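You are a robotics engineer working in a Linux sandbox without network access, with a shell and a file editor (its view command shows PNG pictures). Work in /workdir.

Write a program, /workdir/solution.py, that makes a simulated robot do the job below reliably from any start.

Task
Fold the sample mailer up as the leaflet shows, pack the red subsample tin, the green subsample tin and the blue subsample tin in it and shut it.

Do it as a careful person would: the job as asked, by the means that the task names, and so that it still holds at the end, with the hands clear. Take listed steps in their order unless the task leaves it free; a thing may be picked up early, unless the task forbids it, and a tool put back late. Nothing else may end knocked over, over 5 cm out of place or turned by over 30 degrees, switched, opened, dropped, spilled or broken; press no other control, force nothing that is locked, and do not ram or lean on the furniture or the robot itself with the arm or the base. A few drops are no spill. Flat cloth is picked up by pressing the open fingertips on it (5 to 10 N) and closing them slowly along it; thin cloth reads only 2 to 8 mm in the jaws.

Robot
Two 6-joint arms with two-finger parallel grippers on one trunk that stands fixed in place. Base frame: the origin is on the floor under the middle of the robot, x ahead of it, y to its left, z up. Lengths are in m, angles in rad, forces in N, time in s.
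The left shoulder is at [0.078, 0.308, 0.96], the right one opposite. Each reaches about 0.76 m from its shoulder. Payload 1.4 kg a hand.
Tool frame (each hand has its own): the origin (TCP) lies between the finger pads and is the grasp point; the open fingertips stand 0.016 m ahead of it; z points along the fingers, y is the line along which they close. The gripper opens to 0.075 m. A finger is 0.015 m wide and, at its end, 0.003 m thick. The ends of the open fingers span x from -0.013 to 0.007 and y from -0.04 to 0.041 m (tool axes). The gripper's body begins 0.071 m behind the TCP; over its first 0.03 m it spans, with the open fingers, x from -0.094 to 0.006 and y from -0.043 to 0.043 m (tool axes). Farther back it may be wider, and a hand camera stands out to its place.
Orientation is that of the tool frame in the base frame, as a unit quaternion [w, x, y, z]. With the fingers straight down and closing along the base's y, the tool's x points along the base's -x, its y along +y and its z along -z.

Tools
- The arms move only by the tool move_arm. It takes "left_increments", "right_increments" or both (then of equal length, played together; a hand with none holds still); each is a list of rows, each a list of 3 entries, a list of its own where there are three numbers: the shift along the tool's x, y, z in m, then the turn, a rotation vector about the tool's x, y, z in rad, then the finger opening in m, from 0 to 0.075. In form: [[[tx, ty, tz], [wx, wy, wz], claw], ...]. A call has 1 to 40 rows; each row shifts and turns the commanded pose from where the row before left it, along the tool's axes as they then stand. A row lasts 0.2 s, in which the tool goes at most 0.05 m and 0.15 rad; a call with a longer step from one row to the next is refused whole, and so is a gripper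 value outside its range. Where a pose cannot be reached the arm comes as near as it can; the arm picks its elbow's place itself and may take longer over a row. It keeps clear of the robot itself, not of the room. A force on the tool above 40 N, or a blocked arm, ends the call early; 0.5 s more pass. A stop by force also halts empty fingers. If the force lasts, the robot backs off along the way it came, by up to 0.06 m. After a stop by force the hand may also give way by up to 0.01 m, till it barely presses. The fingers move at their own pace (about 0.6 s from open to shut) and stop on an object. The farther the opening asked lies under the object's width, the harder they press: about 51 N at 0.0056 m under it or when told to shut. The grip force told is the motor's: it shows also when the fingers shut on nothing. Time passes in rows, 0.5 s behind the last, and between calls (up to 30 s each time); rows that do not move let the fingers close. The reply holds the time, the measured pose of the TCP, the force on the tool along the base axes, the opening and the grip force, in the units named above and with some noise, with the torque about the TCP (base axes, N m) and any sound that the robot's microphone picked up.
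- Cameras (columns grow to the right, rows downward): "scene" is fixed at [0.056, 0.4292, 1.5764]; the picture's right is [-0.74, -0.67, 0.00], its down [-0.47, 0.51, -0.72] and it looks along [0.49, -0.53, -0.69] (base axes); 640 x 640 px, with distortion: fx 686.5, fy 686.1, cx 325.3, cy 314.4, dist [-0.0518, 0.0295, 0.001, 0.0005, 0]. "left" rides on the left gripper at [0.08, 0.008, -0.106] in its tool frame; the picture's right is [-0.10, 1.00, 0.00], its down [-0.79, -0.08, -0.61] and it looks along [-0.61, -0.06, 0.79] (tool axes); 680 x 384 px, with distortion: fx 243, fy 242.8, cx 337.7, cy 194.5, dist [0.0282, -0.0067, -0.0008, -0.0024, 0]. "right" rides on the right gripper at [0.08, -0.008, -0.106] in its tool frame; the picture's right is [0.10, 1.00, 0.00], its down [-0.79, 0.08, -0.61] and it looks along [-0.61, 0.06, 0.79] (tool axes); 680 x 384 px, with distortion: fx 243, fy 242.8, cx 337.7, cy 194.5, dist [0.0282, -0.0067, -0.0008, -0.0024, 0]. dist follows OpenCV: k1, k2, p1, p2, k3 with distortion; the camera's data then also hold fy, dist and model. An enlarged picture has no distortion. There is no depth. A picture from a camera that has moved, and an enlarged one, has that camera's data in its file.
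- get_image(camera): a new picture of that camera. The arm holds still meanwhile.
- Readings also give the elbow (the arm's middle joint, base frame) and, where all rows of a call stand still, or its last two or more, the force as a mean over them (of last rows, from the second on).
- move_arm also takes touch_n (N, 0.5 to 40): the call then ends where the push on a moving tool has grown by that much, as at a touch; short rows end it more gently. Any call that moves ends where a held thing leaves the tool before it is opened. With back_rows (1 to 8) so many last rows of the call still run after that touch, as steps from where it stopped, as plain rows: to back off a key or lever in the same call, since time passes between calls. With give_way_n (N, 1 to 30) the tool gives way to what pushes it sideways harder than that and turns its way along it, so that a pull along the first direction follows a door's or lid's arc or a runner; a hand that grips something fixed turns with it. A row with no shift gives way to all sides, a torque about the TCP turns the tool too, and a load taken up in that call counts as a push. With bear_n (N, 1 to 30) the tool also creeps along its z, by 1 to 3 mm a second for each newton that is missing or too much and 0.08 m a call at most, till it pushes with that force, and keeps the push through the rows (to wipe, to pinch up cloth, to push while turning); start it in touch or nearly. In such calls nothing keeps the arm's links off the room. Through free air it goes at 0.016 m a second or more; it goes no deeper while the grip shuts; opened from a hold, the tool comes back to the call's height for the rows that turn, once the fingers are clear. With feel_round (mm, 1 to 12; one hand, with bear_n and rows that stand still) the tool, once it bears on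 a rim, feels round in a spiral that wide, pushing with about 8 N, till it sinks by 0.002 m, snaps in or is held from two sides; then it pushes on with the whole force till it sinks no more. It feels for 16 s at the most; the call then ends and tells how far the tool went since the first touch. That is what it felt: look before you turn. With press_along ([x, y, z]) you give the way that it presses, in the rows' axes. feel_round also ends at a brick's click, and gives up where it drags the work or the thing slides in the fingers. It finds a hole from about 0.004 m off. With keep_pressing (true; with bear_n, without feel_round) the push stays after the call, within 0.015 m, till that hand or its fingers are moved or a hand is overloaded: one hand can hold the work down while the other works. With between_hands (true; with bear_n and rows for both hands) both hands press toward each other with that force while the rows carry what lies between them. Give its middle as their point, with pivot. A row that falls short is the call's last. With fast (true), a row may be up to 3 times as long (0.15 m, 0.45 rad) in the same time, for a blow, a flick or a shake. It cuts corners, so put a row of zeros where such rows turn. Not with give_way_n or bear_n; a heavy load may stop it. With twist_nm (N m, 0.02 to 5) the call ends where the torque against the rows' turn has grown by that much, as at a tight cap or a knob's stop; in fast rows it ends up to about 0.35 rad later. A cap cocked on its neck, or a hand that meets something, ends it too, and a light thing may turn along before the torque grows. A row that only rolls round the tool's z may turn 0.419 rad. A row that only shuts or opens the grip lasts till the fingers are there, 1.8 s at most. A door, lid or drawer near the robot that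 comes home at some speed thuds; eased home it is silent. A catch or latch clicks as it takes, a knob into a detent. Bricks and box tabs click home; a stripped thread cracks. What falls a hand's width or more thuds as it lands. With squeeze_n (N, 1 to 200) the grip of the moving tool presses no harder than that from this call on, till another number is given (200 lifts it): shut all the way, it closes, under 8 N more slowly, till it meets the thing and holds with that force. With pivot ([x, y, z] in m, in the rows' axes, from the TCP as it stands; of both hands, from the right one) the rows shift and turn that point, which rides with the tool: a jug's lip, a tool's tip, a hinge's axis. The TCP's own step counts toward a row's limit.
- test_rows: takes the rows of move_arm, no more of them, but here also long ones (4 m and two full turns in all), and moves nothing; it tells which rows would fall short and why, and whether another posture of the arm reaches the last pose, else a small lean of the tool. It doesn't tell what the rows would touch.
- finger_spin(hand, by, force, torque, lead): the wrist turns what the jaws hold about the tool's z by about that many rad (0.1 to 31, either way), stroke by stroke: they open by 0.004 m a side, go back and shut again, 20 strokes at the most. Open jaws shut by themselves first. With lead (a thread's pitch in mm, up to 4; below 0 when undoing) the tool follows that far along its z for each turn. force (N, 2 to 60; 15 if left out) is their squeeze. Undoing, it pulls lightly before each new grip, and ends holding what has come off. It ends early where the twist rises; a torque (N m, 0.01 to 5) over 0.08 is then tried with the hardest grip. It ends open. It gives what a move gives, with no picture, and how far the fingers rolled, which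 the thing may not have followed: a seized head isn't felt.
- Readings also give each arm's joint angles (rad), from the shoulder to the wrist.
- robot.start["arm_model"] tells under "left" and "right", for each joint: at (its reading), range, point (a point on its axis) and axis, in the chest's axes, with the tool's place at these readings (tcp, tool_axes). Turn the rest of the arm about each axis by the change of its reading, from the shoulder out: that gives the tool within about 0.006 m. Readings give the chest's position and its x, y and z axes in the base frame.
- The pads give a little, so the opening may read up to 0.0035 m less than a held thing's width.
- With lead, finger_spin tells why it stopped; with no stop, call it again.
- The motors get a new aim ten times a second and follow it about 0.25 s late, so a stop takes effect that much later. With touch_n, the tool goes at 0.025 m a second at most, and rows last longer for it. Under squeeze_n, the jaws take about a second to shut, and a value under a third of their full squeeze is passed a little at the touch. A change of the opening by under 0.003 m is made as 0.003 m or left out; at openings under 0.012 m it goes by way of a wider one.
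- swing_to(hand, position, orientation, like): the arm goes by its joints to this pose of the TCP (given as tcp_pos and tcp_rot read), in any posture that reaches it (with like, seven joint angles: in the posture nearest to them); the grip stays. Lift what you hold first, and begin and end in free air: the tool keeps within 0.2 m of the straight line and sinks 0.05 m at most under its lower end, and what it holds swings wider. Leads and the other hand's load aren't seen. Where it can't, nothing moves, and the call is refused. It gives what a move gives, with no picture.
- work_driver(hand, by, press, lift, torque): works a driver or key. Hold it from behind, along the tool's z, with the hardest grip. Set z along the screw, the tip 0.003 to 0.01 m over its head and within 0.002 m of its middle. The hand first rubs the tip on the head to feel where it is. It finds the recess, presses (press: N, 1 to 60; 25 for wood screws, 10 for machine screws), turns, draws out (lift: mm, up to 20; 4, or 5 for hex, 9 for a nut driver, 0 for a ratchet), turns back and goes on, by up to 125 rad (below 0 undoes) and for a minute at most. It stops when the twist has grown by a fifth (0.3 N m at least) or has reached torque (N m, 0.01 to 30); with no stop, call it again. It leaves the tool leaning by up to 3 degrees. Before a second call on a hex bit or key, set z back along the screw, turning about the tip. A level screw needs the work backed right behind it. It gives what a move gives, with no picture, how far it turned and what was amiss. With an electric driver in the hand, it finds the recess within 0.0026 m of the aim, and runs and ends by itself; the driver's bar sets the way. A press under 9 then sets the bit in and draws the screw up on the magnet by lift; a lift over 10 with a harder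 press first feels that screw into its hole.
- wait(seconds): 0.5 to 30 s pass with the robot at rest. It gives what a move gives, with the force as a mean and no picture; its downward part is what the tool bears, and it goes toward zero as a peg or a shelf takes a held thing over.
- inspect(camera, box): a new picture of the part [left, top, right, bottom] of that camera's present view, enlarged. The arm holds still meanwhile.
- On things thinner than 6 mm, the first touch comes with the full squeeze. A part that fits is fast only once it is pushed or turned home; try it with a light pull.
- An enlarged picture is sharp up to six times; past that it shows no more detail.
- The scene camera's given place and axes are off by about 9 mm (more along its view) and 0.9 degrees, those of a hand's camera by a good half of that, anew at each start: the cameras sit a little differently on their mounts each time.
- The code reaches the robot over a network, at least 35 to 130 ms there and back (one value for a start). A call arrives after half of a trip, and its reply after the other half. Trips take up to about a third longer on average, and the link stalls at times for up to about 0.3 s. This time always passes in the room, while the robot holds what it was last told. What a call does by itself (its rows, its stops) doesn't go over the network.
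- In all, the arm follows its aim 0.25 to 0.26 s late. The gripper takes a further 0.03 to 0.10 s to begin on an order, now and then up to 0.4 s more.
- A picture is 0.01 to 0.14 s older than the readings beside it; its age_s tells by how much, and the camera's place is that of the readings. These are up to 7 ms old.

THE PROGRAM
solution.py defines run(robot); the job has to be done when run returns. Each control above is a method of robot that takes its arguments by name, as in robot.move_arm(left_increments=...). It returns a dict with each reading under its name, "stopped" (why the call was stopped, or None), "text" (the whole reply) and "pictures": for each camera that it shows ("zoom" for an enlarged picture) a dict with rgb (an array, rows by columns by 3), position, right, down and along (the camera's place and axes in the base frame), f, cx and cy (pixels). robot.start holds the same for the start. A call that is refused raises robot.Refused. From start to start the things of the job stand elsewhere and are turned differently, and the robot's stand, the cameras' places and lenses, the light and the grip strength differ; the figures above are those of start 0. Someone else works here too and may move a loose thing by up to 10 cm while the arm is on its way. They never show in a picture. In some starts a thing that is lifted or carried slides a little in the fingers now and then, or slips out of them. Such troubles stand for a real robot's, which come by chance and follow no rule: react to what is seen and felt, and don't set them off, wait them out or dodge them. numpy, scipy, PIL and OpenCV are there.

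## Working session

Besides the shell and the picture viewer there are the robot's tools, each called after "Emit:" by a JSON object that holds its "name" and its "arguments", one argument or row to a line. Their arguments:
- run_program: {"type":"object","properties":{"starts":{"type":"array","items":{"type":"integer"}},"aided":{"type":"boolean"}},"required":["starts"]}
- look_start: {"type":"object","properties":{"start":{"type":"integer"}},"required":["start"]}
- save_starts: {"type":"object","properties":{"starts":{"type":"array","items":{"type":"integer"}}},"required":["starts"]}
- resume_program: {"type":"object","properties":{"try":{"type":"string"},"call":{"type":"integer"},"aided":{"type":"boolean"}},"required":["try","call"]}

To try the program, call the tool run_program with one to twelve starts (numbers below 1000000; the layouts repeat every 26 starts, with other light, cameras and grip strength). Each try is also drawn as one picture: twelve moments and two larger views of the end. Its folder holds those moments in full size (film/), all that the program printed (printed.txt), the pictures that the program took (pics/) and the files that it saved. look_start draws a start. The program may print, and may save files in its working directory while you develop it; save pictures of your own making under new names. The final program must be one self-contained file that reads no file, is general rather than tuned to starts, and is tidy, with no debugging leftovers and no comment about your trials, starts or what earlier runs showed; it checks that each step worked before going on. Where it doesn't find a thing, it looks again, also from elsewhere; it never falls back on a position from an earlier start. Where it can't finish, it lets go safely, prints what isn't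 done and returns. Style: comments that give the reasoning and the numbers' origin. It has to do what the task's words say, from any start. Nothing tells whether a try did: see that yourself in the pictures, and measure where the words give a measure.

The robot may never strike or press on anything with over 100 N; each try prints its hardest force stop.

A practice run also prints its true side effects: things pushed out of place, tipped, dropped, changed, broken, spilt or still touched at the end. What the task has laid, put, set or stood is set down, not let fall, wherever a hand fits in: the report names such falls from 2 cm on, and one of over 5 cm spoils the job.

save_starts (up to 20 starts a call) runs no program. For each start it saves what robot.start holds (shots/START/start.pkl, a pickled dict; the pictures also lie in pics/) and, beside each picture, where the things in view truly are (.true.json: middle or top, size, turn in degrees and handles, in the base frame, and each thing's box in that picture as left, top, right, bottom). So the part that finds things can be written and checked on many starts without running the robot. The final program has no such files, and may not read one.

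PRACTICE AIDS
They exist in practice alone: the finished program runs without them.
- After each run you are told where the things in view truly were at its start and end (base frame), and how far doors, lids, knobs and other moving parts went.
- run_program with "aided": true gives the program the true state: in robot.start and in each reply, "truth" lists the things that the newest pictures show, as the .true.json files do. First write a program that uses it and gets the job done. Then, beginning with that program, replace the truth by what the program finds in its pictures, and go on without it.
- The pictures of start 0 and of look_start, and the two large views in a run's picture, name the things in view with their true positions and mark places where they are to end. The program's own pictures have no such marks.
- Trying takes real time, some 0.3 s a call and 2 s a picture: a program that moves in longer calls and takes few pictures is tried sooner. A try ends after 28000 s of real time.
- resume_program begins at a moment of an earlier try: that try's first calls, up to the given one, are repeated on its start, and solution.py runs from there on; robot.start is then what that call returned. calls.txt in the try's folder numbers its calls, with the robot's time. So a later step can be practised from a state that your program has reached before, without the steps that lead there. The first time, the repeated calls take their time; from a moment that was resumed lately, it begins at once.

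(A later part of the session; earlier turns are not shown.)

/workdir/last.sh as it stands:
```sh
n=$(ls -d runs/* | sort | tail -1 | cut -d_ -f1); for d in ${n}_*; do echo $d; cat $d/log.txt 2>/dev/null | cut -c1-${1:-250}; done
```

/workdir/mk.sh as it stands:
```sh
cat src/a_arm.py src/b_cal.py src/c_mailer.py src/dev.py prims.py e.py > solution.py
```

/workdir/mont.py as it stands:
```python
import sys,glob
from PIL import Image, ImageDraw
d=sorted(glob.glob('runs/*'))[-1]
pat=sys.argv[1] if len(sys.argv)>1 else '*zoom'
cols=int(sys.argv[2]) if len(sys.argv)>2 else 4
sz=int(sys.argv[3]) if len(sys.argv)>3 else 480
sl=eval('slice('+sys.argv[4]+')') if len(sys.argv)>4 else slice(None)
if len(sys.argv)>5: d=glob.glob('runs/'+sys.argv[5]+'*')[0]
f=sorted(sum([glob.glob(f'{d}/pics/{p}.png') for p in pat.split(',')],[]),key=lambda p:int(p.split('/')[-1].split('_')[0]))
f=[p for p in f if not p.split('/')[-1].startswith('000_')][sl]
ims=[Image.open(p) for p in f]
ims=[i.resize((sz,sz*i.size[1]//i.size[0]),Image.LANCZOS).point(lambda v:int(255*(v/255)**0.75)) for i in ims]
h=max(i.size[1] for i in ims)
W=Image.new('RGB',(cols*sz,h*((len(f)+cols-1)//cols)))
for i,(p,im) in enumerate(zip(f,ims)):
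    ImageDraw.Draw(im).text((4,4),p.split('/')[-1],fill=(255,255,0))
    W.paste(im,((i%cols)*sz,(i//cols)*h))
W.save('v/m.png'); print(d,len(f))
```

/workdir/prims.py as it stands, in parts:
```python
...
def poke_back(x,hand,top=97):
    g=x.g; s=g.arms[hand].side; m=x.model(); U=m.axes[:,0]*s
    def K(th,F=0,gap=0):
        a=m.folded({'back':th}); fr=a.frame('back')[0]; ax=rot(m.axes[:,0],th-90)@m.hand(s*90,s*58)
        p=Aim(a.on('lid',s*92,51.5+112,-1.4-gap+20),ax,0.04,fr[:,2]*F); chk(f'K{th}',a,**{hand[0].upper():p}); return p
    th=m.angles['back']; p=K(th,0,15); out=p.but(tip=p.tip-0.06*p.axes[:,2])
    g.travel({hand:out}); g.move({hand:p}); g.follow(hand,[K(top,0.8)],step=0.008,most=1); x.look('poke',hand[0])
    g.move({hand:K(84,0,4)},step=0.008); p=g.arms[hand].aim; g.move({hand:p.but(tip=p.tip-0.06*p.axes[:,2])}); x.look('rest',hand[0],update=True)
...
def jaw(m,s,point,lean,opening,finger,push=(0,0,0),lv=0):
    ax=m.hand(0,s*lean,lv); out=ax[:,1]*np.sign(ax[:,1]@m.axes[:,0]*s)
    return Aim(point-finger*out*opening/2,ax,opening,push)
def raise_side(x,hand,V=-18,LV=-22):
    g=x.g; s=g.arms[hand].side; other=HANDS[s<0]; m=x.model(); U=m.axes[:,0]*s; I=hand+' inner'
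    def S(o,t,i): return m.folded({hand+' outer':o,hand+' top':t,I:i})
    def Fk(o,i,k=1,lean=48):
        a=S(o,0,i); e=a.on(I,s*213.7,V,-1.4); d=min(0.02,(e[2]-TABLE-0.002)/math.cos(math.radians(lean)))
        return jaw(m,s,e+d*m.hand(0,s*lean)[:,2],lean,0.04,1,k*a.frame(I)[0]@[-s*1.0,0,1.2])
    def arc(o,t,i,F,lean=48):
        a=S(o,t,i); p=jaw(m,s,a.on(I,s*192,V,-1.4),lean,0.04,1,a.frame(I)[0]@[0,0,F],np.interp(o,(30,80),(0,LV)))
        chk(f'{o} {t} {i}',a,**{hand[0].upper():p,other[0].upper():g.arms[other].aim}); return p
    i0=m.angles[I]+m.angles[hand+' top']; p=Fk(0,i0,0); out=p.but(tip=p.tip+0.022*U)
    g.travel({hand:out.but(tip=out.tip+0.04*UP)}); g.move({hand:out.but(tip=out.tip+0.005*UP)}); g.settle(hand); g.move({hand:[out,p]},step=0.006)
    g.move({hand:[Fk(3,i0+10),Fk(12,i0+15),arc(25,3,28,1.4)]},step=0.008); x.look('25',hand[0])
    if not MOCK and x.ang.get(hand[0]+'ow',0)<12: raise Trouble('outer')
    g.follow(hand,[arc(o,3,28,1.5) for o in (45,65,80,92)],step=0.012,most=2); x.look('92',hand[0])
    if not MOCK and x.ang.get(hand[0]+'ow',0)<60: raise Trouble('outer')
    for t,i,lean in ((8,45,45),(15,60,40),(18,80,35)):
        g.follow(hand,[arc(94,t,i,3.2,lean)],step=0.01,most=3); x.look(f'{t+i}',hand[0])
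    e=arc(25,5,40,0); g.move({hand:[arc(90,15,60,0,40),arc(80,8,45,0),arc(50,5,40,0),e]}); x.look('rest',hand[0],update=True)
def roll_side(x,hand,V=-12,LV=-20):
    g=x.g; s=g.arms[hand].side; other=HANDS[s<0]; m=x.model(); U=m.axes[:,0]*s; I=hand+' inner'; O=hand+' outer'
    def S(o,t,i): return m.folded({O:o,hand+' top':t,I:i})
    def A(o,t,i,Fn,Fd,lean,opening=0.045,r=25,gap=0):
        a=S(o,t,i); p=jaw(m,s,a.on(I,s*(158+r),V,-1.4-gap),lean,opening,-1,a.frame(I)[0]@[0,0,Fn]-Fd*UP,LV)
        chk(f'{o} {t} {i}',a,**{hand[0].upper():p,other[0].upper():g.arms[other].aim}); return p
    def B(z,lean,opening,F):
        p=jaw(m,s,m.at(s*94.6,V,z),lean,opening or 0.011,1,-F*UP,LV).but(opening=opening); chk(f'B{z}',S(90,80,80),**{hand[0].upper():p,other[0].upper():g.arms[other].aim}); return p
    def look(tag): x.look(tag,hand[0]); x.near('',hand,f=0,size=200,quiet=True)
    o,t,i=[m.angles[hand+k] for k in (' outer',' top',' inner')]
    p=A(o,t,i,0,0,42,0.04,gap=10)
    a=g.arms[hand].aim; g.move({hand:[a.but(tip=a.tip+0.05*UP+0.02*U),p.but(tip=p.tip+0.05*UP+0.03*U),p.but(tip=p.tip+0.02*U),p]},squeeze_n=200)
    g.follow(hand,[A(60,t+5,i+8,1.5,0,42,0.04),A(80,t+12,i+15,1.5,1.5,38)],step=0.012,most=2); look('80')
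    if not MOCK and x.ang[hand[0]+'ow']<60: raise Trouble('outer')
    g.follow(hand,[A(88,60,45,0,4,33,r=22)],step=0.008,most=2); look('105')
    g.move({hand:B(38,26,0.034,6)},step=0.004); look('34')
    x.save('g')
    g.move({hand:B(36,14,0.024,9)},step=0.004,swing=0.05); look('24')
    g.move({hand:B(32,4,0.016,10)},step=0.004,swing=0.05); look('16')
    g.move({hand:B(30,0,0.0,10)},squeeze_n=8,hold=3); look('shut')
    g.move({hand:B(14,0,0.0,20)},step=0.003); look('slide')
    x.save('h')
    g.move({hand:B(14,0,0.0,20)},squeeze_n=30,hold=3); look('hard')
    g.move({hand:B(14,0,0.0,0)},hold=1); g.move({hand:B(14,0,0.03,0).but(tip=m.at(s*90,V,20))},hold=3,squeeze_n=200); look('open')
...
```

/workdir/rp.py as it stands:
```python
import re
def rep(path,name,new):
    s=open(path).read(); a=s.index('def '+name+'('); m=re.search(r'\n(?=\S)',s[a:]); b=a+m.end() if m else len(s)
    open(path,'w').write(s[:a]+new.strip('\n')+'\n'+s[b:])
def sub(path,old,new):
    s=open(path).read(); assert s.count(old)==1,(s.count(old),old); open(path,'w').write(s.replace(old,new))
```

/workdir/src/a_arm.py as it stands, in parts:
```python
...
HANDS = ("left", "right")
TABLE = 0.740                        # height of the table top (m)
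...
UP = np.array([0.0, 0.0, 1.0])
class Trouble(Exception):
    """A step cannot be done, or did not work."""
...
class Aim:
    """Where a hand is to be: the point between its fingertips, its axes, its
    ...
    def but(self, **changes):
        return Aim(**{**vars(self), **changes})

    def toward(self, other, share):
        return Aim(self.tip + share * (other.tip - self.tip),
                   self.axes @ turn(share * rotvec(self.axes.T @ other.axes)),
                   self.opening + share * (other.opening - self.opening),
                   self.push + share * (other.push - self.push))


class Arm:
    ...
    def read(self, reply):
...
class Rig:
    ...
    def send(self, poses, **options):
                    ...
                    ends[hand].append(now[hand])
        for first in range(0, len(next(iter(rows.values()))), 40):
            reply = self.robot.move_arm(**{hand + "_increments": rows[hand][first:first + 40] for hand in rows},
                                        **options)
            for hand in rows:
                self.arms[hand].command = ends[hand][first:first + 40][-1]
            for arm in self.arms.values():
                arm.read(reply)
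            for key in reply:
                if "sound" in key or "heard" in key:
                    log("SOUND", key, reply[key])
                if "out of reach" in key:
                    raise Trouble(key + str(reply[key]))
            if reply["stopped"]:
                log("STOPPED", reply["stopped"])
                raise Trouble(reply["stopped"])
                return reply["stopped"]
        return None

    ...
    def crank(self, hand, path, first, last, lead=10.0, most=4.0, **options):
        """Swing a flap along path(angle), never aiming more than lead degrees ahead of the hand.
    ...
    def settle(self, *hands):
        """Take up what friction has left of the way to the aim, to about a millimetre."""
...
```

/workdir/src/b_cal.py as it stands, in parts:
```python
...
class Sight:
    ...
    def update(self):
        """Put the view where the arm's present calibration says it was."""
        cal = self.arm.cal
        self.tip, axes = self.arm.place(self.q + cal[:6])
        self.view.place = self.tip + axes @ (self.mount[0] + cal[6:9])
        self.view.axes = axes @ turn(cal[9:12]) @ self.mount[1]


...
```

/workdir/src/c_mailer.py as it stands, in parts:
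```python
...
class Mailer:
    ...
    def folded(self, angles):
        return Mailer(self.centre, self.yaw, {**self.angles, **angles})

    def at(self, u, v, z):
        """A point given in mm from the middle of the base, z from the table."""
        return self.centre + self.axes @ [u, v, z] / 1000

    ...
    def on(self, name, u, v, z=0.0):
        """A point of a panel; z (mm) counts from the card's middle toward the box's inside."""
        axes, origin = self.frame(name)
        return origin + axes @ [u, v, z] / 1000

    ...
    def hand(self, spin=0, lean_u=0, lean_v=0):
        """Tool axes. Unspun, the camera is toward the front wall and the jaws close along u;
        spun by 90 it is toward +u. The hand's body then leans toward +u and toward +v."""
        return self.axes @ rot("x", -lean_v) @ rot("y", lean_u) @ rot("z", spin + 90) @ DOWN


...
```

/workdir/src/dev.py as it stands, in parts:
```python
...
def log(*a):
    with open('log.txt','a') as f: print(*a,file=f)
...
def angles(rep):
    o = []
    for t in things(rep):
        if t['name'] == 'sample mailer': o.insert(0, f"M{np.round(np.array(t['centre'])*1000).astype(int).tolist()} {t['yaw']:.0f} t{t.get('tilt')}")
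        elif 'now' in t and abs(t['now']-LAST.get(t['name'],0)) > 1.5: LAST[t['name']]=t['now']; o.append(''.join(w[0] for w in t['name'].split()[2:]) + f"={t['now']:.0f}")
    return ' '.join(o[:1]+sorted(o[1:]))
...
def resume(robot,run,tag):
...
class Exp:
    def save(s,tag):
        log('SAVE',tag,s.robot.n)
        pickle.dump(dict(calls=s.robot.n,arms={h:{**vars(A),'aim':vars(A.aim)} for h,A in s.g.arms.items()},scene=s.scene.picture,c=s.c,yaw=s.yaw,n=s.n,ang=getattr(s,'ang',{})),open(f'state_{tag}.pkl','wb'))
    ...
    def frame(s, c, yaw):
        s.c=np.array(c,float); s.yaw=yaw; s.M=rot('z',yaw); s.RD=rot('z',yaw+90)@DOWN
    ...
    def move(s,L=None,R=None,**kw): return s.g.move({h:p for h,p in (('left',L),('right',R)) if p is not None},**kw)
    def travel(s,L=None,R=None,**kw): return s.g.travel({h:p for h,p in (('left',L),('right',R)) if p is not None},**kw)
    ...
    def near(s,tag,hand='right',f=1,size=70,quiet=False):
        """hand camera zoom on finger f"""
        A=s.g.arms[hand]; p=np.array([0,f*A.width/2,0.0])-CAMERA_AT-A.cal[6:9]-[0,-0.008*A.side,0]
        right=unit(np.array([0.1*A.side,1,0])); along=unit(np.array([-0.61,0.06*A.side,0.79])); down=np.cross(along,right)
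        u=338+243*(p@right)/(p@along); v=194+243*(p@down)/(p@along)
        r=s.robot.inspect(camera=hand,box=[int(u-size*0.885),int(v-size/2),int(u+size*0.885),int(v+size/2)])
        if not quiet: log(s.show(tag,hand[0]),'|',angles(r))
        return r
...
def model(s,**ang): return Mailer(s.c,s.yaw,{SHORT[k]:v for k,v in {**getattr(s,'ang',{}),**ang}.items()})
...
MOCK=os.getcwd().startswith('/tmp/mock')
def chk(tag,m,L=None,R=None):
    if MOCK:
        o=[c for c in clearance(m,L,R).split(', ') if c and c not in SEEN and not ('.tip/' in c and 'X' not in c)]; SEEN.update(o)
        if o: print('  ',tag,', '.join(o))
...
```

```bash
cd /workdir && for r in 053 054 055; do echo == $r; cut -c1-200 runs/${r}_*/log.txt | grep -v "^[-0-9]* | r e[^|]*$" | tail -12; done
```

```text
== 053
75 | r e[-1 2 1] w39.8 g0 F[2 -5 3] P[0.1 -1.1 -1.4] | M[430, -39, 741] -97 t0 rbe=95 rfe=97 riw=44 row=92 rwt=36
98 | r e[5 2 -3] w39.9 g0 F[2 -2 4] P[-1.0 1.8 -1.4] | M[430, -39, 741] -97 t0 rbe=87 rfe=88 row=86 rwt=67
rest | r e[2 3 -2] w40.0 g0 F[-1 -5 1] P[0.0 0.0 0.0] | M[430, -39, 741] -97 t0 rbe=74 rfe=76 riw=21 row=32 rwt=32
SAVE f 189
111 | r e[-2 -2 -2] w62.1 g1 F[3 -4 2] P[-0.2 0.9 -1.3] | M[430, -39, 741] -97 t0 rbe=88 rfe=88 riw=47 row=86 rwt=66
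127 | r e[-2 -2 -1] w62.1 g1 F[2 -4 2] P[-0.2 0.9 -2.3] | M[430, -39, 741] -97 t0 riw=65 rwt=63
142 | r e[-1 -1 -1] w62.1 g1 F[2 -4 3] P[0.1 2.3 -1.4] | M[430, -39, 741] -97 t0 riw=84 row=88 rwt=58
SAVE g 202
40 | r e[2 2 1] w40.6 g1 F[3 -4 3] P[1.4 1.0 -1.4] | M[430, -39, 741] -97 t0 riw=94 rwt=53
shut | r e[-8 2 -2] w27.3 g9 F[2 -2 2] P[-0.0 0.0 -3.0] | M[430, -39, 741] -97 t0 rbe=89 riw=108 rwt=49
push | r e[-6 2 -1] w21.8 g23 F[4 -1 10] P[-2.0 -0.0 -10.0] | M[430, -39, 741] -97 t0 riw=114 row=90
SAVE h 211
== 054
80 | r e[31 5 -12] w43.6 g3 F[12 -4 9] P[-2.2 0.8 -3.6] | M[430, -37, 741] -96 t0 bw=64 fw=72 lfe=-18 rbe=74 rfe=76 riw=17 row=28 rwt=59
105 | r e[42 6 -19] w43.9 g4 F[11 -3 4] P[-2.0 0.1 -3.9] | M[430, -36, 741] -96 t0 riw=20 row=10 rwt=66
34 | r e[47 13 -13] w34.2 g4 F[9 3 1] P[-0.0 -0.0 -6.0] | M[430, -34, 741] -96 t0 row=17 rwt=68
SAVE g 204
24 | r e[48 -3 -23] w24.1 g3 F[10 -1 3] P[0.0 -0.0 -9.0] | M[423, -30, 741] -100 t0 riw=24 row=4
16 | r e[48 -7 -22] w15.9 g3 F[9 1 3] P[-0.0 -0.0 -10.0] | M[422, -29, 741] -101 t0 riw=27 row=1 rwt=70
shut | r e[50 -10 -20] w2.9 g9 F[10 -1 3] P[0.0 -0.0 -10.0] | M[421, -28, 741] -101 t0 rwt=76
slide | r e[49 -10 -6] w4.2 g7 F[6 2 27] P[0.0 -0.0 -20.0] | M[421, -28, 741] -101 t0 rwt=79
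SAVE h 216
hard | r e[49 -10 -7] w2.7 g32 F[6 3 27] P[-0.0 0.0 -20.0] | M[421, -28, 741] -101 t0 riw=11 rwt=92
open | r e[33 -10 -3] w29.9 g2 F[5 -2 -2] P[0.0 0.0 0.0] | M[421, -28, 741] -101 t0 riw=21 row=15 rwt=69
== 055
105 | r e[1 -1 -2] w46.1 g1 F[2 -5 4] P[-0.4 1.9 -3.8] | M[430, -39, 741] -97 t0 rbe=88 rfe=89 riw=42 row=86 rwt=68
34 | r e[2 4 1] w34.1 g0 F[1 0 2] P[-0.0 0.0 -6.0] | M[430, -39, 741] -97 t0 riw=56 rwt=65
SAVE g 200
STOPPED stopped in row 5 (right hand): the held thing left the tool; the commanded pose is now the measured one
24 | r e[0 0 0] w24.6 g3 F[-2 3 0] P[0.0 -0.1 -9.1] | M[430, -39, 741] -97 t0 riw=100 row=89 rwt=51
16 | r e[-1 1 2] w17.9 g18 F[4 -4 10] P[-0.0 0.0 -10.0] | M[429, -39, 741] -97 t0 rbe=89 riw=111
shut | r e[-4 0 5] w20.5 g11 F[4 -4 13] P[0.0 -0.0 -10.0] | M[429, -39, 741] -97 t0 riw=109 rwt=48
STOPPED stopped in row 6 (right hand): the force on the tool passed its limit at 40 N (the readings are from after the stop); the commanded pose is now the measured one
slide | r e[0 0 0] w26.3 g12 F[1 -1 2] P[0.2 -0.1 -20.3] | M[429, -39, 741] -97 t0 riw=113
SAVE h 212
hard | r e[-2 -2 -5] w19.0 g27 F[4 -3 19] P[0.0 0.0 -20.0] | M[427, -41, 741] -98 t0 riw=116 rwt=52
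open | r e[-1 -3 -2] w28.7 g6 F[-1 0 -5] P[0.0 0.0 0.0] | M[427, -47, 746] -98 t3 fw=74 lfe=-14 low=3 riw=111 rwt=46
```

```bash
cd /workdir && python3 - <<'E'
from rp import *
rep('prims.py','raise_side','''
def side(x,hand,V=-14,LV=-20,skip=False):
    g=x.g; s=g.arms[hand].side; other=HANDS[s<0]; m=x.model(); U=m.axes[:,0]*s; I=hand+' inner'; O=hand+' outer'; W=0.036
    def S(o,t,i): return m.folded({O:o,hand+' top':t,I:i})
    def ck(tag,a,p): chk(tag,a,**{hand[0].upper():p,other[0].upper():g.arms[other].aim}); return p
    def look(tag): x.look(tag,hand[0]); x.near('',hand,f=0,size=200,quiet=True)
    i0=m.angles[I]+m.angles[hand+' top']
    def A(o,k=1):
        a=S(o,np.interp(o,(0,25),(0,3)),np.interp(o,(0,4,25),(i0,i0+10,28))); fr=a.frame(I)[0]; lv=np.interp(o,(30,80),(0,LV))
        e=a.on(I,s*213.7,V,-1.4); d=min(0.012,(e[2]-TABLE-0.003)/math.cos(math.radians(48)))
        F=k*fr@[-s*np.interp(o,(10,25),(0.8,0)),0,1.4]
        p=jaw(m,s,e+d*m.hand(0,s*48)[:,2],48,W,1,F); q=jaw(m,s,a.on(I,s*192,V,-1.4),48,W,1,F,lv)
        return ck(o,a,p.toward(q,np.interp(o,(10,28),(0,1))))
    def B(b,w,finger,F=3.2,down=0):
        t=np.interp(b,(31,75,105,140),(3,35,65,70)); a=S(92,t,b-t); lean=np.interp(b,(31,100,135),(48,32,22))
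        r=np.interp(b,(60,100),(34,27))
        return ck(f'B{b}',a,jaw(m,s,a.on(I,s*(158+r),V,-1.4)+0.0015*UP,lean,w,finger,a.frame(I)[0]@[0,0,F]-down*UP,LV))
    def C(z,lean,opening,F):
        return ck(f'C{z}',S(90,80,80),jaw(m,s,m.at(s*94.6,V,z),lean,opening or 0.011,1,-F*UP,LV).but(opening=opening))
    if not skip:
        p=A(0,0); out=p.but(tip=p.tip+0.022*U)
        g.travel({hand:out.but(tip=out.tip+0.04*UP)}); g.move({hand:out.but(tip=out.tip+0.005*UP)}); g.settle(hand); g.move({hand:[out,p]},step=0.006)
        g.crank(hand,A,0,28,lead=7,most=2); x.look('28',hand[0])
        if not MOCK and x.ang.get(hand[0]+'ow',0)<12: raise Trouble('outer')
        g.crank(hand,A,28,94,lead=14,most=2); x.look('92',hand[0])
        if not MOCK and x.ang.get(hand[0]+'ow',0)<70: raise Trouble('outer')
        g.crank(hand,lambda b:B(b,W,1),31,66,lead=20,most=3); x.look('66',hand[0])
        g.move({hand:B(70,0,1)},leaning=True,hold=1)
        g.crank(hand,lambda b:B(b,0,1),70,108,lead=20,most=3); look('108')
        x.save('g')
    g.move({hand:B(110,0.044,-1,1.5,2)},leaning=True,hold=1); look('open')
    g.crank(hand,lambda b:B(b,0.042,-1,1.5,2),110,138,lead=20,most=3); look('138')
    g.move({hand:C(36,12,0.026,5)},step=0.004,swing=0.05); look('26')
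    x.save('h')
    g.move({hand:C(32,2,0.0,5)},squeeze_n=10,hold=4); look('shut')
    x.save('i')
''')
E
cat > e.py <<'E'
def run(robot):
    x=resume(robot,'062','f'); x.look('b',update=True); g=x.g
    poke_back(x,'right'); x.save('f2')
    if MOCK: x.ang.update(bw=90)
    side(x,'right')
E
sh mk.sh && python3 mock.py 15 | cut -c1-150 | awk '{k=$2 $3 $4} k!=p{print} {p=k}' | tail -40
```

```text
   96.0 R.fing/right wing 1, R.body/tuck 3, R.body/right wing 0
   98.0 R.body/tuck 2, R.body/right wing X4
   100.0 R.body/tuck 0, R.body/right wing X14
   104.0 R.tip/right inner X0, R.body/lid 5, R.body/tuck X1, LR tip 23
   106.0 R.fing/right wing 0, R.body/lid 3, R.body/tuck X3, LR tip 21
   B33.0 R.body/tuck 6, R.body/right wing 4
   B37.0 R.fing/right wing 4, R.body/tuck 4
   B39.0 R.body/right wing 2
   B45.0 R.fing/right wing 2, R.body/tuck 1
   B47.0 R.body/right wing X3
   B51.0 R.body/right wing X7
   B55.0 R.body/right wing X12
   B59.0 R.body/lid 4, R.body/tuck X0
   B61.0 R.body/tuck X2
   B63.0 R.body/lid 2
   B65.0 R.body/right wing X11
   B67.0 R.body/lid X4
   B81.0 R.body/right wing X10
   B83.0 R.body/lid X5
   B66 R.body/lid 1
   B70 R.body/lid X3
   B90.0 R.tip/right inner X1
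   B104.0 R.body/right wing X9
   B108.0 R.fing/right wing 6
   B112.0 R.body/right wing X8
   B122.0 R.fing/right top 6, R.fing/right inner 6
   B124.0 R.fing/right top 5, R.fing/right inner 5
   B110 R.tip/right front ear X21, R.tip/right inner X32
   B124.0 R.tip/right inner X30
   B126.0 R.tip/right inner X29
   B130.0 R.tip/right inner X28
   B144.0 R.tip/right inner X18
   B146.0 R.tip/right inner X17, R.fing/right inner 4
   B148.0 R.fing/right top 4, R.fing/right inner 3
   B150.0 R.fing/right top 3, R.fing/right inner 2
   B152.0 R.tip/right inner X14, R.fing/right top 2, R.fing/right inner 1
   B154.0 R.tip/right inner X12, R.fing/right top 1
   B156.0 R.tip/right inner X11, R.fing/right top 0, R.body/lid X2
   C36 R.tip/right front ear X12, R.tip/right outer X16
15 ok 25 34
```

```bash
cd /workdir && sed -i 's/def side(x,hand,V=-14,LV=-20/def side(x,hand,V=-18,LV=-27/' prims.py && sh mk.sh && python3 mock.py 15 | cut -c1-150 | awk '{k=$2 $3 $4} k!=p{print} {p=k}' | grep -v "R.tip/right inner X[0-9]*$"| tail -30
```

```text
   K97 R.tip/right wing X8, R.fing/right wing X12
   K84 R.fing/right wing X16
   102.0 R.body/right wing 5
   104.0 R.tip/right inner X1, R.body/right wing 3, LR tip 22
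   106.0 R.body/right wing 1, LR tip 20
   B59.0 R.body/right wing 6
   B63.0 R.body/right wing 4
   B69.0 R.body/right wing 2
   B75.0 R.body/right wing 0
   B74.0 R.body/right wing X1
   B80.0 R.body/right wing X0
   B116.0 R.fing/right inner 6
   B118.0 R.fing/right top 6, R.fing/right inner 5
   B120.0 R.fing/right top 5
   B122.0 R.fing/right top 4, R.fing/right inner 4
   B124.0 R.fing/right inner 3
   B126.0 R.fing/right top 3
   B110 R.tip/right front ear X24
   B148.0 R.fing/right inner 2
   B150.0 R.fing/right inner 1
   B152.0 R.tip/right inner X14, R.fing/right top 2, R.fing/right inner 0
   B154.0 R.tip/right inner X12, R.fing/right top X1
   B156.0 R.tip/right inner X11, R.fing/right outer 5, R.fing/right inner X10
   C36 R.tip/right front ear X16, R.tip/right outer X16
15 ok 25 34
```

```bash
cd /workdir && python3 - <<'E'
from rp import *
sub('prims.py',"lv=np.interp(o,(30,80),(0,LV))\n        e=a.on","lv=np.interp(o,(30,80),(0,LV-8))\n        e=a.on")
sub('prims.py',"-down*UP,LV))","-down*UP,np.interp(lean,(20,48),(LV,LV-8))))")
E
sh mk.sh && python3 mock.py 15 | cut -c1-150 | grep -E "wing|table|LR|ok|call"
```

```text
   K97 R.tip/right wing X8, R.fing/right wing X12
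   K84 R.fing/right wing X16
   104.0 LR tip 23
   106.0 LR tip 20
   B83.0 R.body/right wing 6
   B80.0 R.body/right wing 5
   B82.0 R.body/right wing 4
   B110 R.tip/right front ear X24, R.body/right wing 2
   B118.0 R.body/right wing 3
15 ok 26 35
```

Emit:
{"name": "resume_program", "arguments": {
  "try": "062_start15",
  "call": 159,
  "aided": true
}}

```text
start 15: the program ran to its end; ended at 301 s after 48 calls; force stops 0; side effects: mailer front is still touched; mailer right inner is still touched; picture: runs/063_start15/film.png
truly, at the start (base frame, m): sample mailer middle [0.427, -0.042, 0.741], turned -97.0 degrees; subsample tin middle [0.498, 0.216, 0.749], turned -120.0 degrees; sample mailer inside top [0.431, -0.042, 0.743], turned -97.0 degrees; subsample tin middle [0.609, 0.157, 0.749], turned -179.0 degrees; subsample tin middle [0.563, -0.313, 0.749], turned -100.0 degrees; sample mailer left front ear middle [0.361, 0.079, 0.741], turned to -0.0 degrees (shut 90.0, open 0.0); sample mailer left inner wall middle [0.448, 0.144, 0.741], turned to -0.0 degrees (shut 90.0, open 0.0); sample mailer left wall top middle [0.445, 0.112, 0.741], turned to -0.0 degrees (shut 90.0, open 0.0); sample mailer left outer wall middle [0.441, 0.08, 0.741], turned to -0.0 degrees (shut 90.0, open 0.0); sample mailer right front ear middle [0.336, -0.144, 0.741], turned to -0.0 degrees (shut 90.0, open 0.0); sample mailer front wall middle [0.347, -0.032, 0.741], turned to 0.0 degrees (shut 90.0, open 0.0); sample mailer right outer wall middle [0.413, -0.163, 0.741], turned to -0.0 degrees (shut 90.0, open 0.0); sample mailer left back ear middle [0.518, 0.061, 0.741], turned to 0.0 degrees (shut 90.0, open 0.0); sample mailer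 right wall top middle [0.409, -0.195, 0.741], turned to -0.0 degrees (shut 90.0, open 0.0); sample mailer right inner wall middle [0.406, -0.227, 0.741], turned to -0.0 degrees (shut 90.0, open 0.0); sample mailer right back ear middle [0.493, -0.162, 0.741], turned to 0.0 degrees (shut 90.0, open 0.0)
truly, at the end (base frame, m): sample mailer middle [0.435, -0.041, 0.741], turned -94.0 degrees; subsample tin middle [0.498, 0.216, 0.749], turned -120.0 degrees; sample mailer inside top [0.439, -0.041, 0.743], turned -94.0 degrees; subsample tin middle [0.609, 0.157, 0.749], turned -179.0 degrees; subsample tin middle [0.563, -0.313, 0.749], turned -100.0 degrees; sample mailer right front ear middle [0.399, -0.129, 0.77], turned to 89.3 degrees (shut 90.0, open 0.0); sample mailer right inner wall middle [0.43, -0.119, 0.776], turned to 88.5 degrees (shut 90.0, open 0.0); sample mailer right wall top middle [0.429, -0.132, 0.801], turned to 71.8 degrees (shut 90.0, open 0.0); sample mailer right outer wall middle [0.429, -0.135, 0.771], turned to 88.3 degrees (shut 90.0, open 0.0); sample mailer left front ear middle [0.391, 0.075, 0.769], turned to 0.0 degrees (shut 90.0, open 0.0); sample mailer front wall middle [0.383, -0.037, 0.77], turned to 88.4 degrees (shut 90.0, open 0.0); sample mailer left outer wall middle [0.444, 0.081, 0.742], turned to 0.8 degrees (shut 90.0, open 0.0); sample mailer back wall middle [0.489, -0.045, 0.771], turned to 84.8 degrees (shut 90.0, open 0.0); sample mailer right lid wing middle [0.489, -0.148, 0.849], turned to -3.4 degrees (shut 90.0, open 0.0); sample mailer left back ear middle [0.509, 0.063, 0.768], turned to -32.0 degrees (shut 90.0, open 0.0); sample mailer lid middle [0.495, -0.045, 0.849], turned to 1.0 degrees (shut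 90.0, open 0.0)
truly, parts that move: sample mailer left front ear turns from 90 (shut) to 0 (open) degrees: -0 at the start, -0 to -0 on the way, 0 at the end; sample mailer left inner wall turns from 90 (shut) to 0 (open) degrees: -0 at the start, -0 to 13.4 on the way, 13.4 at the end; sample mailer left wall top turns from 90 (shut) to 0 (open) degrees: -0 at the start, -0.8 to -0 on the way, -0.7 at the end; sample mailer left outer wall turns from 90 (shut) to 0 (open) degrees: -0 at the start, -0 to 0.8 on the way, 0.8 at the end; sample mailer right front ear turns from 90 (shut) to 0 (open) degrees: -0 at the start, -0 to 139.6 on the way, 89.3 at the end; sample mailer front wall turns from 90 (shut) to 0 (open) degrees: 0 at the start, 0 to 91.2 on the way, 88.4 at the end; sample mailer right outer wall turns from 90 (shut) to 0 (open) degrees: -0 at the start, -0 to 90.4 on the way, 88.3 at the end; sample mailer left back ear turns from 90 (shut) to 0 (open) degrees: 0 at the start, -65.1 to 0.3 on the way, -32 at the end
```

```bash
cd /workdir && sh last.sh 200; python3 mont.py '*zoom' 4 420 -8,None
```

```text
runs/063_start15
b | l e[2 -2 -1] w2.6 g54 F[1 -1 20] P[0.0 -0.0 -18.0] | r e[2 4 3] w0.0 g41 F[-1 -1 -3] P[0.0 0.0 0.0] | M[435, -41, 742] -94 t0 bw=79 fw=88 lbe=-32 rbe=78 rfe=82 riw=13
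poke | r e[2 -0 0] w40.0 g2 F[1 7 -2] P[-0.0 -0.8 -0.1] | M[435, -41, 744] -94 t3 bw=93 fw=91 l=4
rest | r e[4 7 2] w40.0 g0 F[-2 -8 -0] P[0.0 0.0 0.0] | M[435, -41, 742] -94 t0 fw=88 l=1 liw=13 rlw=-3
SAVE f2 167
28 | r e[2 1 0] w36.1 g0 F[3 4 -2] P[-1.5 2.0 0.7] | M[435, -41, 742] -94 t0 riw=30 row=25 rwt=10
   bw~89
92 | r e[2 2 -1] w36.0 g0 F[4 -5 3] P[-3.0 0.6 -1.2] | M[435, -41, 741] -94 t0 rbe=90 rfe=90 row=90
   bw~85
66 | r e[1 3 0] w36.0 g0 F[4 -4 2] P[-3.1 -1.4 -1.2] | M[435, -41, 742] -94 t0 riw=36 rwt=35
   bw~85
108 | r e[2 -3 -3] w0.0 g41 F[2 -4 4] P[0.5 -1.7 -0.7] | M[435, -41, 741] -94 t0 bw=84 rbe=88 riw=43 row=84 rwt=77
SAVE g 191
open | r e[-28 -12 13] w43.6 g0 F[-6 -3 10] P[-0.6 -1.3 -0.9] | M[435, -41, 741] -94 t0 riw=68 row=85 rwt=67
138 | r e[-32 -8 17] w43.2 g0 F[-8 -9 11] P[3.1 1.6 -4.6] | M[435, -41, 741] -94 t0 riw=72
26 | r e[-19 2 7] w25.1 g0 F[0 -4 8] P[-0.0 -0.0 -5.0] | M[435, -41, 741] -94 t0 riw=86 row=87 rwt=66
SAVE h 204
shut | r e[-14 2 -2] w0.0 g2 F[1 -2 4] P[0.0 -0.0 -5.0] | M[435, -41, 741] -94 t0 riw=89 rwt=72
SAVE i 207
runs/063_start15 8
```

View /workdir/v/m.png

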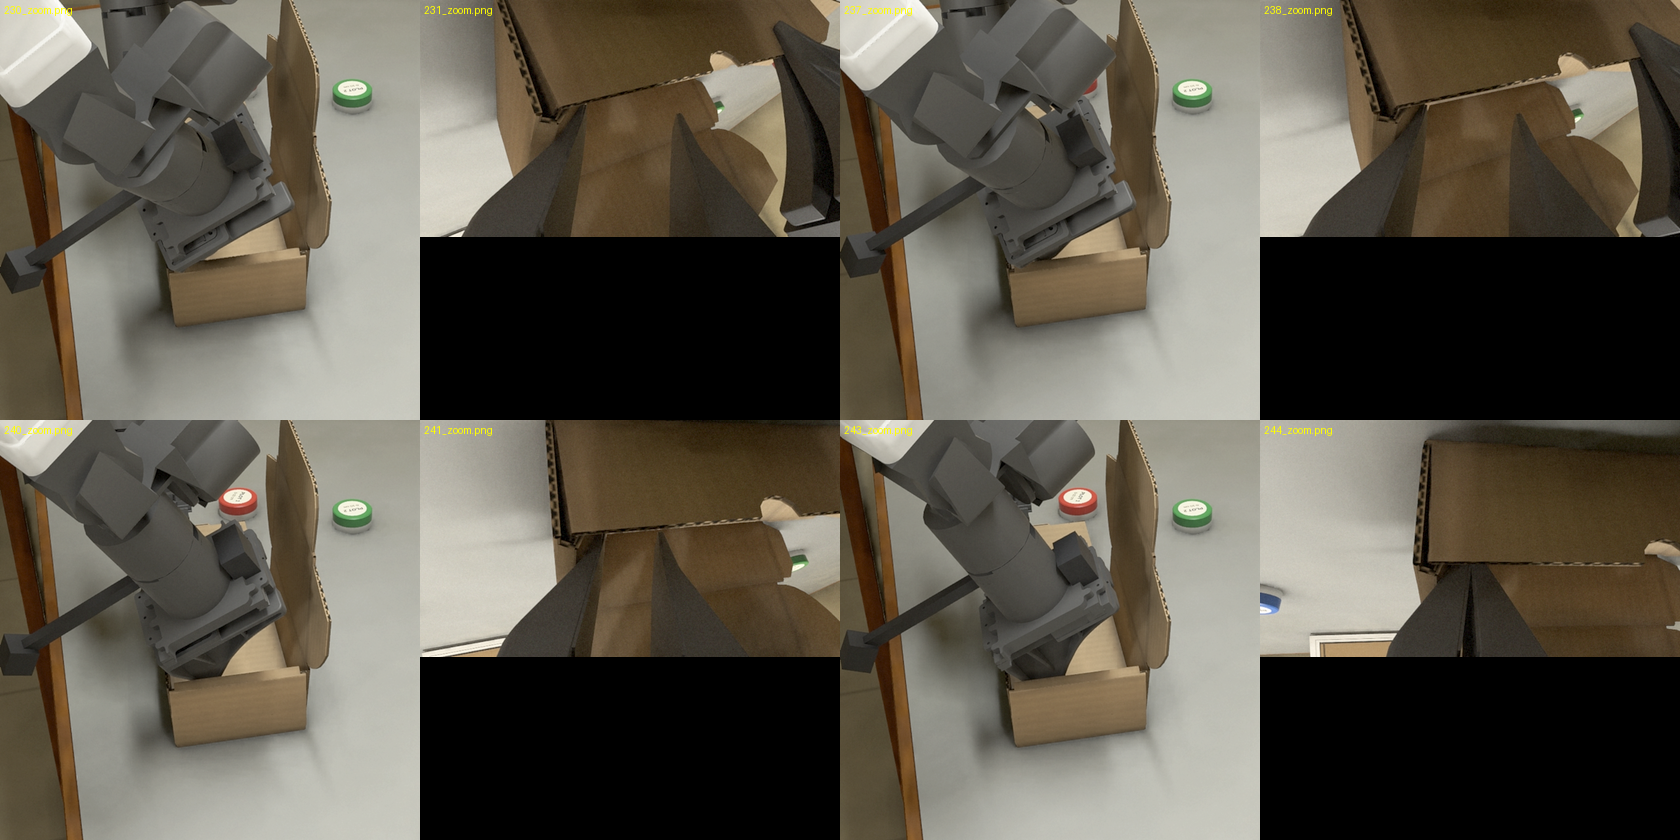

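```bash
cd /workdir && cat > e.py <<'E'
def run(robot):
    x=resume(robot,'063','i'); x.look('b',update=True); g=x.g; m=x.model(); U=m.axes[:,0]
    g.move({'right':g.arms['right'].aim},squeeze_n=200)
    for u,z,F in ((74,24,2),(78,18,3.5),(80,14,5),(82,14,7),(83,14,9),(83,14,11)):
        r=g.move({'right':Aim(m.at(u,-15,z),m.hand(0,-6,-25),0,F*U)},step=0.005); x.look(f'{F}','lr'); 
        if not MOCK: log(x.robot.last['text'][-300:] if 0 else '')
    g.move({'right':Aim(m.at(70,-15,20),m.hand(0,-6,-25),0)}); g.move({'right':Aim(m.at(60,-15,80),m.hand(0,0,-25),0)}); x.look('rel')
E
python3 - <<'E'
from rp import *
sub('src/a_arm.py','''            for key in reply:
                if "sound" in key or "heard" in key:
                    log("SOUND", key, reply[key])
''','''            for line in reply.get("text", "").splitlines():
                if any(w in line.lower() for w in ("sound", "heard", "click", "thud", "microphone")):
                    log("SOUND", line[:200], [k for k in reply if not k.startswith(("left", "right"))])
            for key in reply:
''')
E
sh mk.sh && python3 mock.py 15 | cut -c1-150 | grep -E "wing|table|LR|ok|call"
```

```text
15 ok 9 9
```

Emit:
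{"name": "resume_program", "arguments": {
  "try": "063_start15",
  "call": 207,
  "aided": true
}}

```text
start 15: the program ran to its end; ended at 311 s after 17 calls; force stops 0; side effects: mailer front is still touched; picture: runs/064_start15/film.png
truly, at the start (base frame, m): sample mailer middle [0.427, -0.042, 0.741], turned -97.0 degrees; subsample tin middle [0.498, 0.216, 0.749], turned -120.0 degrees; sample mailer inside top [0.431, -0.042, 0.743], turned -97.0 degrees; subsample tin middle [0.609, 0.157, 0.749], turned -179.0 degrees; subsample tin middle [0.563, -0.313, 0.749], turned -100.0 degrees; sample mailer left front ear middle [0.361, 0.079, 0.741], turned to -0.0 degrees (shut 90.0, open 0.0); sample mailer left inner wall middle [0.448, 0.144, 0.741], turned to -0.0 degrees (shut 90.0, open 0.0); sample mailer left wall top middle [0.445, 0.112, 0.741], turned to -0.0 degrees (shut 90.0, open 0.0); sample mailer left outer wall middle [0.441, 0.08, 0.741], turned to -0.0 degrees (shut 90.0, open 0.0); sample mailer right front ear middle [0.336, -0.144, 0.741], turned to -0.0 degrees (shut 90.0, open 0.0); sample mailer front wall middle [0.347, -0.032, 0.741], turned to 0.0 degrees (shut 90.0, open 0.0); sample mailer right outer wall middle [0.413, -0.163, 0.741], turned to -0.0 degrees (shut 90.0, open 0.0); sample mailer left back ear middle [0.518, 0.061, 0.741], turned to 0.0 degrees (shut 90.0, open 0.0); sample mailer right wall top middle [0.409, -0.195, 0.741], turned to -0.0 degrees (shut 90.0, open 0.0); sample mailer right inner wall middle [0.406, -0.227, 0.741], turned to -0.0 degrees (shut 90.0, open 0.0); sample mailer right back ear middle [0.493, -0.162, 0.741], turned to 0.0 degrees (shut 90.0, open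 0.0)
truly, at the end (base frame, m): sample mailer middle [0.435, -0.042, 0.742], turned -94.0 degrees; sample mailer inside top [0.439, -0.042, 0.743], turned -94.0 degrees; subsample tin middle [0.609, 0.157, 0.749], turned -179.0 degrees; subsample tin middle [0.563, -0.313, 0.749], turned -100.0 degrees; sample mailer left front ear middle [0.391, 0.074, 0.769], turned to 0.0 degrees (shut 90.0, open 0.0); sample mailer right inner wall middle [0.427, -0.148, 0.808], turned to 55.1 degrees (shut 90.0, open 0.0); sample mailer front wall middle [0.383, -0.038, 0.77], turned to 88.4 degrees (shut 90.0, open 0.0); sample mailer right front ear middle [0.398, -0.132, 0.77], turned to 84.9 degrees (shut 90.0, open 0.0); sample mailer left outer wall middle [0.444, 0.08, 0.742], turned to 0.7 degrees (shut 90.0, open 0.0); sample mailer right lid wing middle [0.489, -0.15, 0.849], turned to -3.4 degrees (shut 90.0, open 0.0); sample mailer right wall top middle [0.425, -0.172, 0.79], turned to 42.2 degrees (shut 90.0, open 0.0); sample mailer lid middle [0.495, -0.047, 0.849], turned to 1.0 degrees (shut 90.0, open 0.0); sample mailer right back ear middle [0.46, -0.137, 0.771], turned to 81.9 degrees (shut 90.0, open 0.0); sample mailer right outer wall middle [0.426, -0.154, 0.764], turned to 50.1 degrees (shut 90.0, open 0.0); sample mailer left wall top middle [0.447, 0.112, 0.742], turned to -0.7 degrees (shut 90.0, open 0.0); sample mailer back wall middle [0.489, -0.046, 0.771], turned to 84.8 degrees (shut 90.0, open 0.0)
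truly, parts that move: sample mailer left front ear turns from 90 (shut) to 0 (open) degrees: -0 at the start, -0 to -0 on the way, 0 at the end; sample mailer left inner wall turns from 90 (shut) to 0 (open) degrees: -0 at the start, -0 to 13.4 on the way, 13.4 at the end; sample mailer left wall top turns from 90 (shut) to 0 (open) degrees: -0 at the start, -0.7 to -0 on the way, -0.7 at the end; sample mailer left outer wall turns from 90 (shut) to 0 (open) degrees: -0 at the start, -0 to 0.8 on the way, 0.7 at the end; sample mailer right front ear turns from 90 (shut) to 0 (open) degrees: -0 at the start, -0 to 90 on the way, 84.9 at the end; sample mailer front wall turns from 90 (shut) to 0 (open) degrees: 0 at the start, 0 to 91.2 on the way, 88.4 at the end; sample mailer right outer wall turns from 90 (shut) to 0 (open) degrees: -0 at the start, -0 to 90.4 on the way, 50.1 at the end; sample mailer left back ear turns from 90 (shut) to 0 (open) degrees: 0 at the start, -32.1 to 0 on the way, -32 at the end
```

```bash
cd /workdir && sh last.sh 260 | grep .; python3 mont.py '*zoom' 3 420 -3,None
```

```text
runs/064_start15
b | l e[2 -2 -1] w2.6 g54 F[-1 -0 20] P[0.0 -0.0 -18.0] | r e[-14 2 -2] w0.0 g2 F[1 -2 4] P[0.0 -0.0 -5.0] | M[435, -41, 741] -94 t0 bw=85 fw=88 lbe=-32 rbe=89 rfe=89 riw=88 rlw=-3 row=88 rwt=72
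2 | l e[2 -2 -1] w2.6 g54 F[1 0 21] P[0.0 -0.0 -18.0] | r e[3 -1 -0] w0.0 g2 F[2 -4 1] P[2.0 0.0 -0.0] | M[435, -41, 742] -94 t0 riw=96 rwt=74
3.5 | l e[2 -2 -1] w2.6 g54 F[1 -0 19] P[0.0 -0.0 -18.0] | r e[-1 -1 4] w0.0 g3 F[-6 -2 6] P[3.5 -0.0 -0.0] | M[435, -41, 741] -94 t0
5 | l e[2 -2 -1] w2.6 g54 F[2 1 19] P[0.0 -0.0 -18.0] | r e[-3 1 7] w0.0 g2 F[-7 -2 8] P[5.0 0.0 -0.0] | M[435, -41, 741] -94 t0
7 | l e[2 -2 -1] w2.6 g54 F[1 0 19] P[0.0 -0.0 -18.0] | r e[-5 1 6] w0.0 g1 F[-13 -0 6] P[7.0 0.0 0.0] | M[435, -41, 741] -94 t0
9 | l e[2 -2 -1] w2.6 g54 F[1 0 20] P[0.0 -0.0 -18.0] | r e[-6 1 6] w0.0 g2 F[-15 2 0] P[8.9 -0.0 -0.0] | M[435, -41, 741] -94 t0 riw=95 rwt=75
11 | l e[2 -2 -1] w2.6 g54 F[2 -1 20] P[0.0 -0.0 -18.0] | r e[-6 1 6] w0.0 g2 F[-14 1 1] P[8.9 0.0 0.0] | M[435, -41, 741] -94 t0
rel | l e[3 -1 -1] w2.6 g54 F[1 -0 20] P[0.0 -0.0 -18.0] | r e[-3 4 9] w0.0 g2 F[-0 -1 -3] P[0.0 0.0 0.0] | M[435, -42, 742] -94 t0 rbe=82 rfe=85 riw=55 row=50 rwt=42
   bw~85
runs/064_start15 3
```

```bash
cd /workdir && python3 - <<'E'
from rp import *
s=open('prims.py').read()
a=s.index("    def B(b,w,finger,F=3.2"); b=s.index("def roll_side")
s=s[:a]+'''    def B(b,w,finger,lean,F=3.2,down=0):
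        t=np.interp(b,(31,75,105,140),(3,35,65,70)); a=S(np.interp(b,(70,110),(92,88)),t,b-t)
        return ck(f'B{b}',a,jaw(m,s,a.on(I,s*(158+np.interp(b,(70,110),(34,30))),V,-1.4)+0.001*UP,lean,w,finger,a.frame(I)[0]@[0,0,F]-down*UP,np.interp(lean,(10,48),(LV,LV-8))))
    def C(z,opening,F):
        return ck(f'C{z}',S(90,80,80),jaw(m,s,m.at(s*95,V,z),0,opening or 0.011,1,-F*UP,LV).but(opening=opening))
    if not skip:
        p=A(0,0); out=p.but(tip=p.tip+0.022*U)
        g.travel({hand:out.but(tip=out.tip+0.04*UP)}); g.move({hand:out.but(tip=out.tip+0.005*UP)}); g.settle(hand); g.move({hand:[out,p]},step=0.006)
        g.crank(hand,A,0,28,lead=7,most=2); x.look('28',hand[0])
        if not MOCK and x.ang.get(hand[0]+'ow',0)<12: raise Trouble('outer')
        g.crank(hand,A,28,94,lead=14,most=2); x.look('92',hand[0])
        if not MOCK and x.ang.get(hand[0]+'ow',0)<70: raise Trouble('outer')
        g.crank(hand,lambda b:B(b,W,1,44),31,62,lead=20,most=3); x.look('62',hand[0])
        g.move({hand:B(62,0,1,44)},leaning=True,hold=1)
        g.move({hand:B(62,0,1,2)},swing=0.1); x.look('upright',hand[0])
        g.move({hand:B(62,0.046,-1,2)},hold=1); x.look('open',hand[0])
        x.save('g')
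    g.crank(hand,lambda b:B(b,np.interp(b,(100,140),(0.046,0.036)),-1,2,np.interp(b,(100,130),(3.2,1.5)),np.interp(b,(100,130),(0,2))),62,138,lead=20,most=3); look('138')
    x.save('h')
    g.move({hand:C(30,0.0,4)},squeeze_n=8,hold=4); look('shut')
    g.move({hand:C(22,0.0,12)},step=0.003); look('down')
    g.move({hand:C(22,0.0,12)},squeeze_n=25,hold=3); look('25')
    x.save('i')
'''+s[b:]
open('prims.py','w').write(s)
E
cat > e.py <<'E'
def run(robot):
    x=resume(robot,'063','f2'); x.look('b',update=True); g=x.g
    side(x,'right')
E
sh mk.sh && python3 mock.py 15 | cut -c1-150 | grep -E "wing|table|LR|ok|call|wall|front"
```

```text
   0 L.tip/front X8, L.fing/front 3, R.tip/right inner X9
   104.0 LR tip 23
   106.0 LR tip 20
   B67.0 R.tip/right inner X2, R.body/right wing 5
   B69.0 R.body/right wing 4
   B71.0 R.body/right wing 3
   B73.0 R.body/right wing 2
   B75.0 R.body/right wing 1
   B77.0 R.body/right wing 0
   B81.0 R.body/right wing X2
   B62 R.body/tuck 0, LR body 15
   B68.0 LR body 25
   B70.0 LR body 24
   C30 R.tip/right front ear X6, R.tip/right outer X5, R.tip/right top X8, R.fing/right front ear X8, R.fing/right outer X8, R.fing/right top X7, R.fi
   C22 R.tip/right inner X5, R.fing/right front ear X12, R.fing/right outer X12, R.fing/right top X15, R.fing/right inner X17
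15 ok 21 28
```

Emit:
{"name": "resume_program", "arguments": {
  "try": "063_start15",
  "call": 167,
  "aided": true
}}

```text
start 15: the program ran to its end; ended at 302 s after 39 calls; force stops 0; side effects: mailer front is still touched; mailer right front ear is still touched; mailer right inner is still touched; picture: runs/065_start15/film.png
truly, at the start (base frame, m): sample mailer middle [0.427, -0.042, 0.741], turned -97.0 degrees; subsample tin middle [0.498, 0.216, 0.749], turned -120.0 degrees; sample mailer inside top [0.431, -0.042, 0.743], turned -97.0 degrees; subsample tin middle [0.609, 0.157, 0.749], turned -179.0 degrees; subsample tin middle [0.563, -0.313, 0.749], turned -100.0 degrees; sample mailer left front ear middle [0.361, 0.079, 0.741], turned to -0.0 degrees (shut 90.0, open 0.0); sample mailer left inner wall middle [0.448, 0.144, 0.741], turned to -0.0 degrees (shut 90.0, open 0.0); sample mailer left wall top middle [0.445, 0.112, 0.741], turned to -0.0 degrees (shut 90.0, open 0.0); sample mailer left outer wall middle [0.441, 0.08, 0.741], turned to -0.0 degrees (shut 90.0, open 0.0); sample mailer right front ear middle [0.336, -0.144, 0.741], turned to -0.0 degrees (shut 90.0, open 0.0); sample mailer front wall middle [0.347, -0.032, 0.741], turned to 0.0 degrees (shut 90.0, open 0.0); sample mailer right outer wall middle [0.413, -0.163, 0.741], turned to -0.0 degrees (shut 90.0, open 0.0); sample mailer left back ear middle [0.518, 0.061, 0.741], turned to 0.0 degrees (shut 90.0, open 0.0); sample mailer right wall top middle [0.409, -0.195, 0.741], turned to -0.0 degrees (shut 90.0, open 0.0); sample mailer right inner wall middle [0.406, -0.227, 0.741], turned to -0.0 degrees (shut 90.0, open 0.0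); sample mailer right back ear middle [0.493, -0.162, 0.741], turned to 0.0 degrees (shut 90.0, open 0.0)
truly, at the end (base frame, m): sample mailer middle [0.435, -0.04, 0.741], turned -94.0 degrees; subsample tin middle [0.498, 0.216, 0.749], turned -120.0 degrees; sample mailer inside top [0.439, -0.041, 0.743], turned -94.0 degrees; subsample tin middle [0.609, 0.157, 0.749], turned -179.0 degrees; subsample tin middle [0.563, -0.313, 0.749], turned -100.0 degrees; sample mailer right front ear middle [0.397, -0.135, 0.77], turned to 71.2 degrees (shut 90.0, open 0.0); sample mailer right inner wall middle [0.426, -0.166, 0.766], turned to 3.9 degrees (shut 90.0, open 0.0); sample mailer right outer wall middle [0.426, -0.163, 0.741], turned to -0.1 degrees (shut 90.0, open 0.0); sample mailer left front ear middle [0.391, 0.075, 0.769], turned to 0.0 degrees (shut 90.0, open 0.0); sample mailer right wall top middle [0.425, -0.189, 0.744], turned to 132.1 degrees (shut 90.0, open 0.0); sample mailer right back ear middle [0.459, -0.137, 0.77], turned to 77.1 degrees (shut 90.0, open 0.0); sample mailer front wall middle [0.383, -0.037, 0.77], turned to 88.6 degrees (shut 90.0, open 0.0); sample mailer left outer wall middle [0.444, 0.082, 0.742], turned to 0.8 degrees (shut 90.0, open 0.0); sample mailer right lid wing middle [0.485, -0.147, 0.85], turned to -3.4 degrees (shut 90.0, open 0.0); sample mailer left back ear middle [0.507, 0.064, 0.768], turned to -32.0 degrees (shut 90.0, open 0.0); sample mailer left lid wing middle [0.498, 0.059, 0.85], turned to 0.4 degrees (shut 90.0, open 0.0)
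truly, parts that move: sample mailer left front ear turns from 90 (shut) to 0 (open) degrees: -0 at the start, -0 to -0 on the way, 0 at the end; sample mailer left inner wall turns from 90 (shut) to 0 (open) degrees: -0 at the start, -0 to 13.4 on the way, 13.4 at the end; sample mailer left wall top turns from 90 (shut) to 0 (open) degrees: -0 at the start, -0.7 to -0 on the way, -0.7 at the end; sample mailer left outer wall turns from 90 (shut) to 0 (open) degrees: -0 at the start, -0 to 0.8 on the way, 0.8 at the end; sample mailer right front ear turns from 90 (shut) to 0 (open) degrees: -0 at the start, -0 to 90 on the way, 71.2 at the end; sample mailer front wall turns from 90 (shut) to 0 (open) degrees: 0 at the start, 0 to 91.2 on the way, 88.6 at the end; sample mailer right outer wall turns from 90 (shut) to 0 (open) degrees: -0 at the start, -0.1 to 90.4 on the way, -0.1 at the end; sample mailer left back ear turns from 90 (shut) to 0 (open) degrees: 0 at the start, -32.1 to 0 on the way, -32 at the end
```

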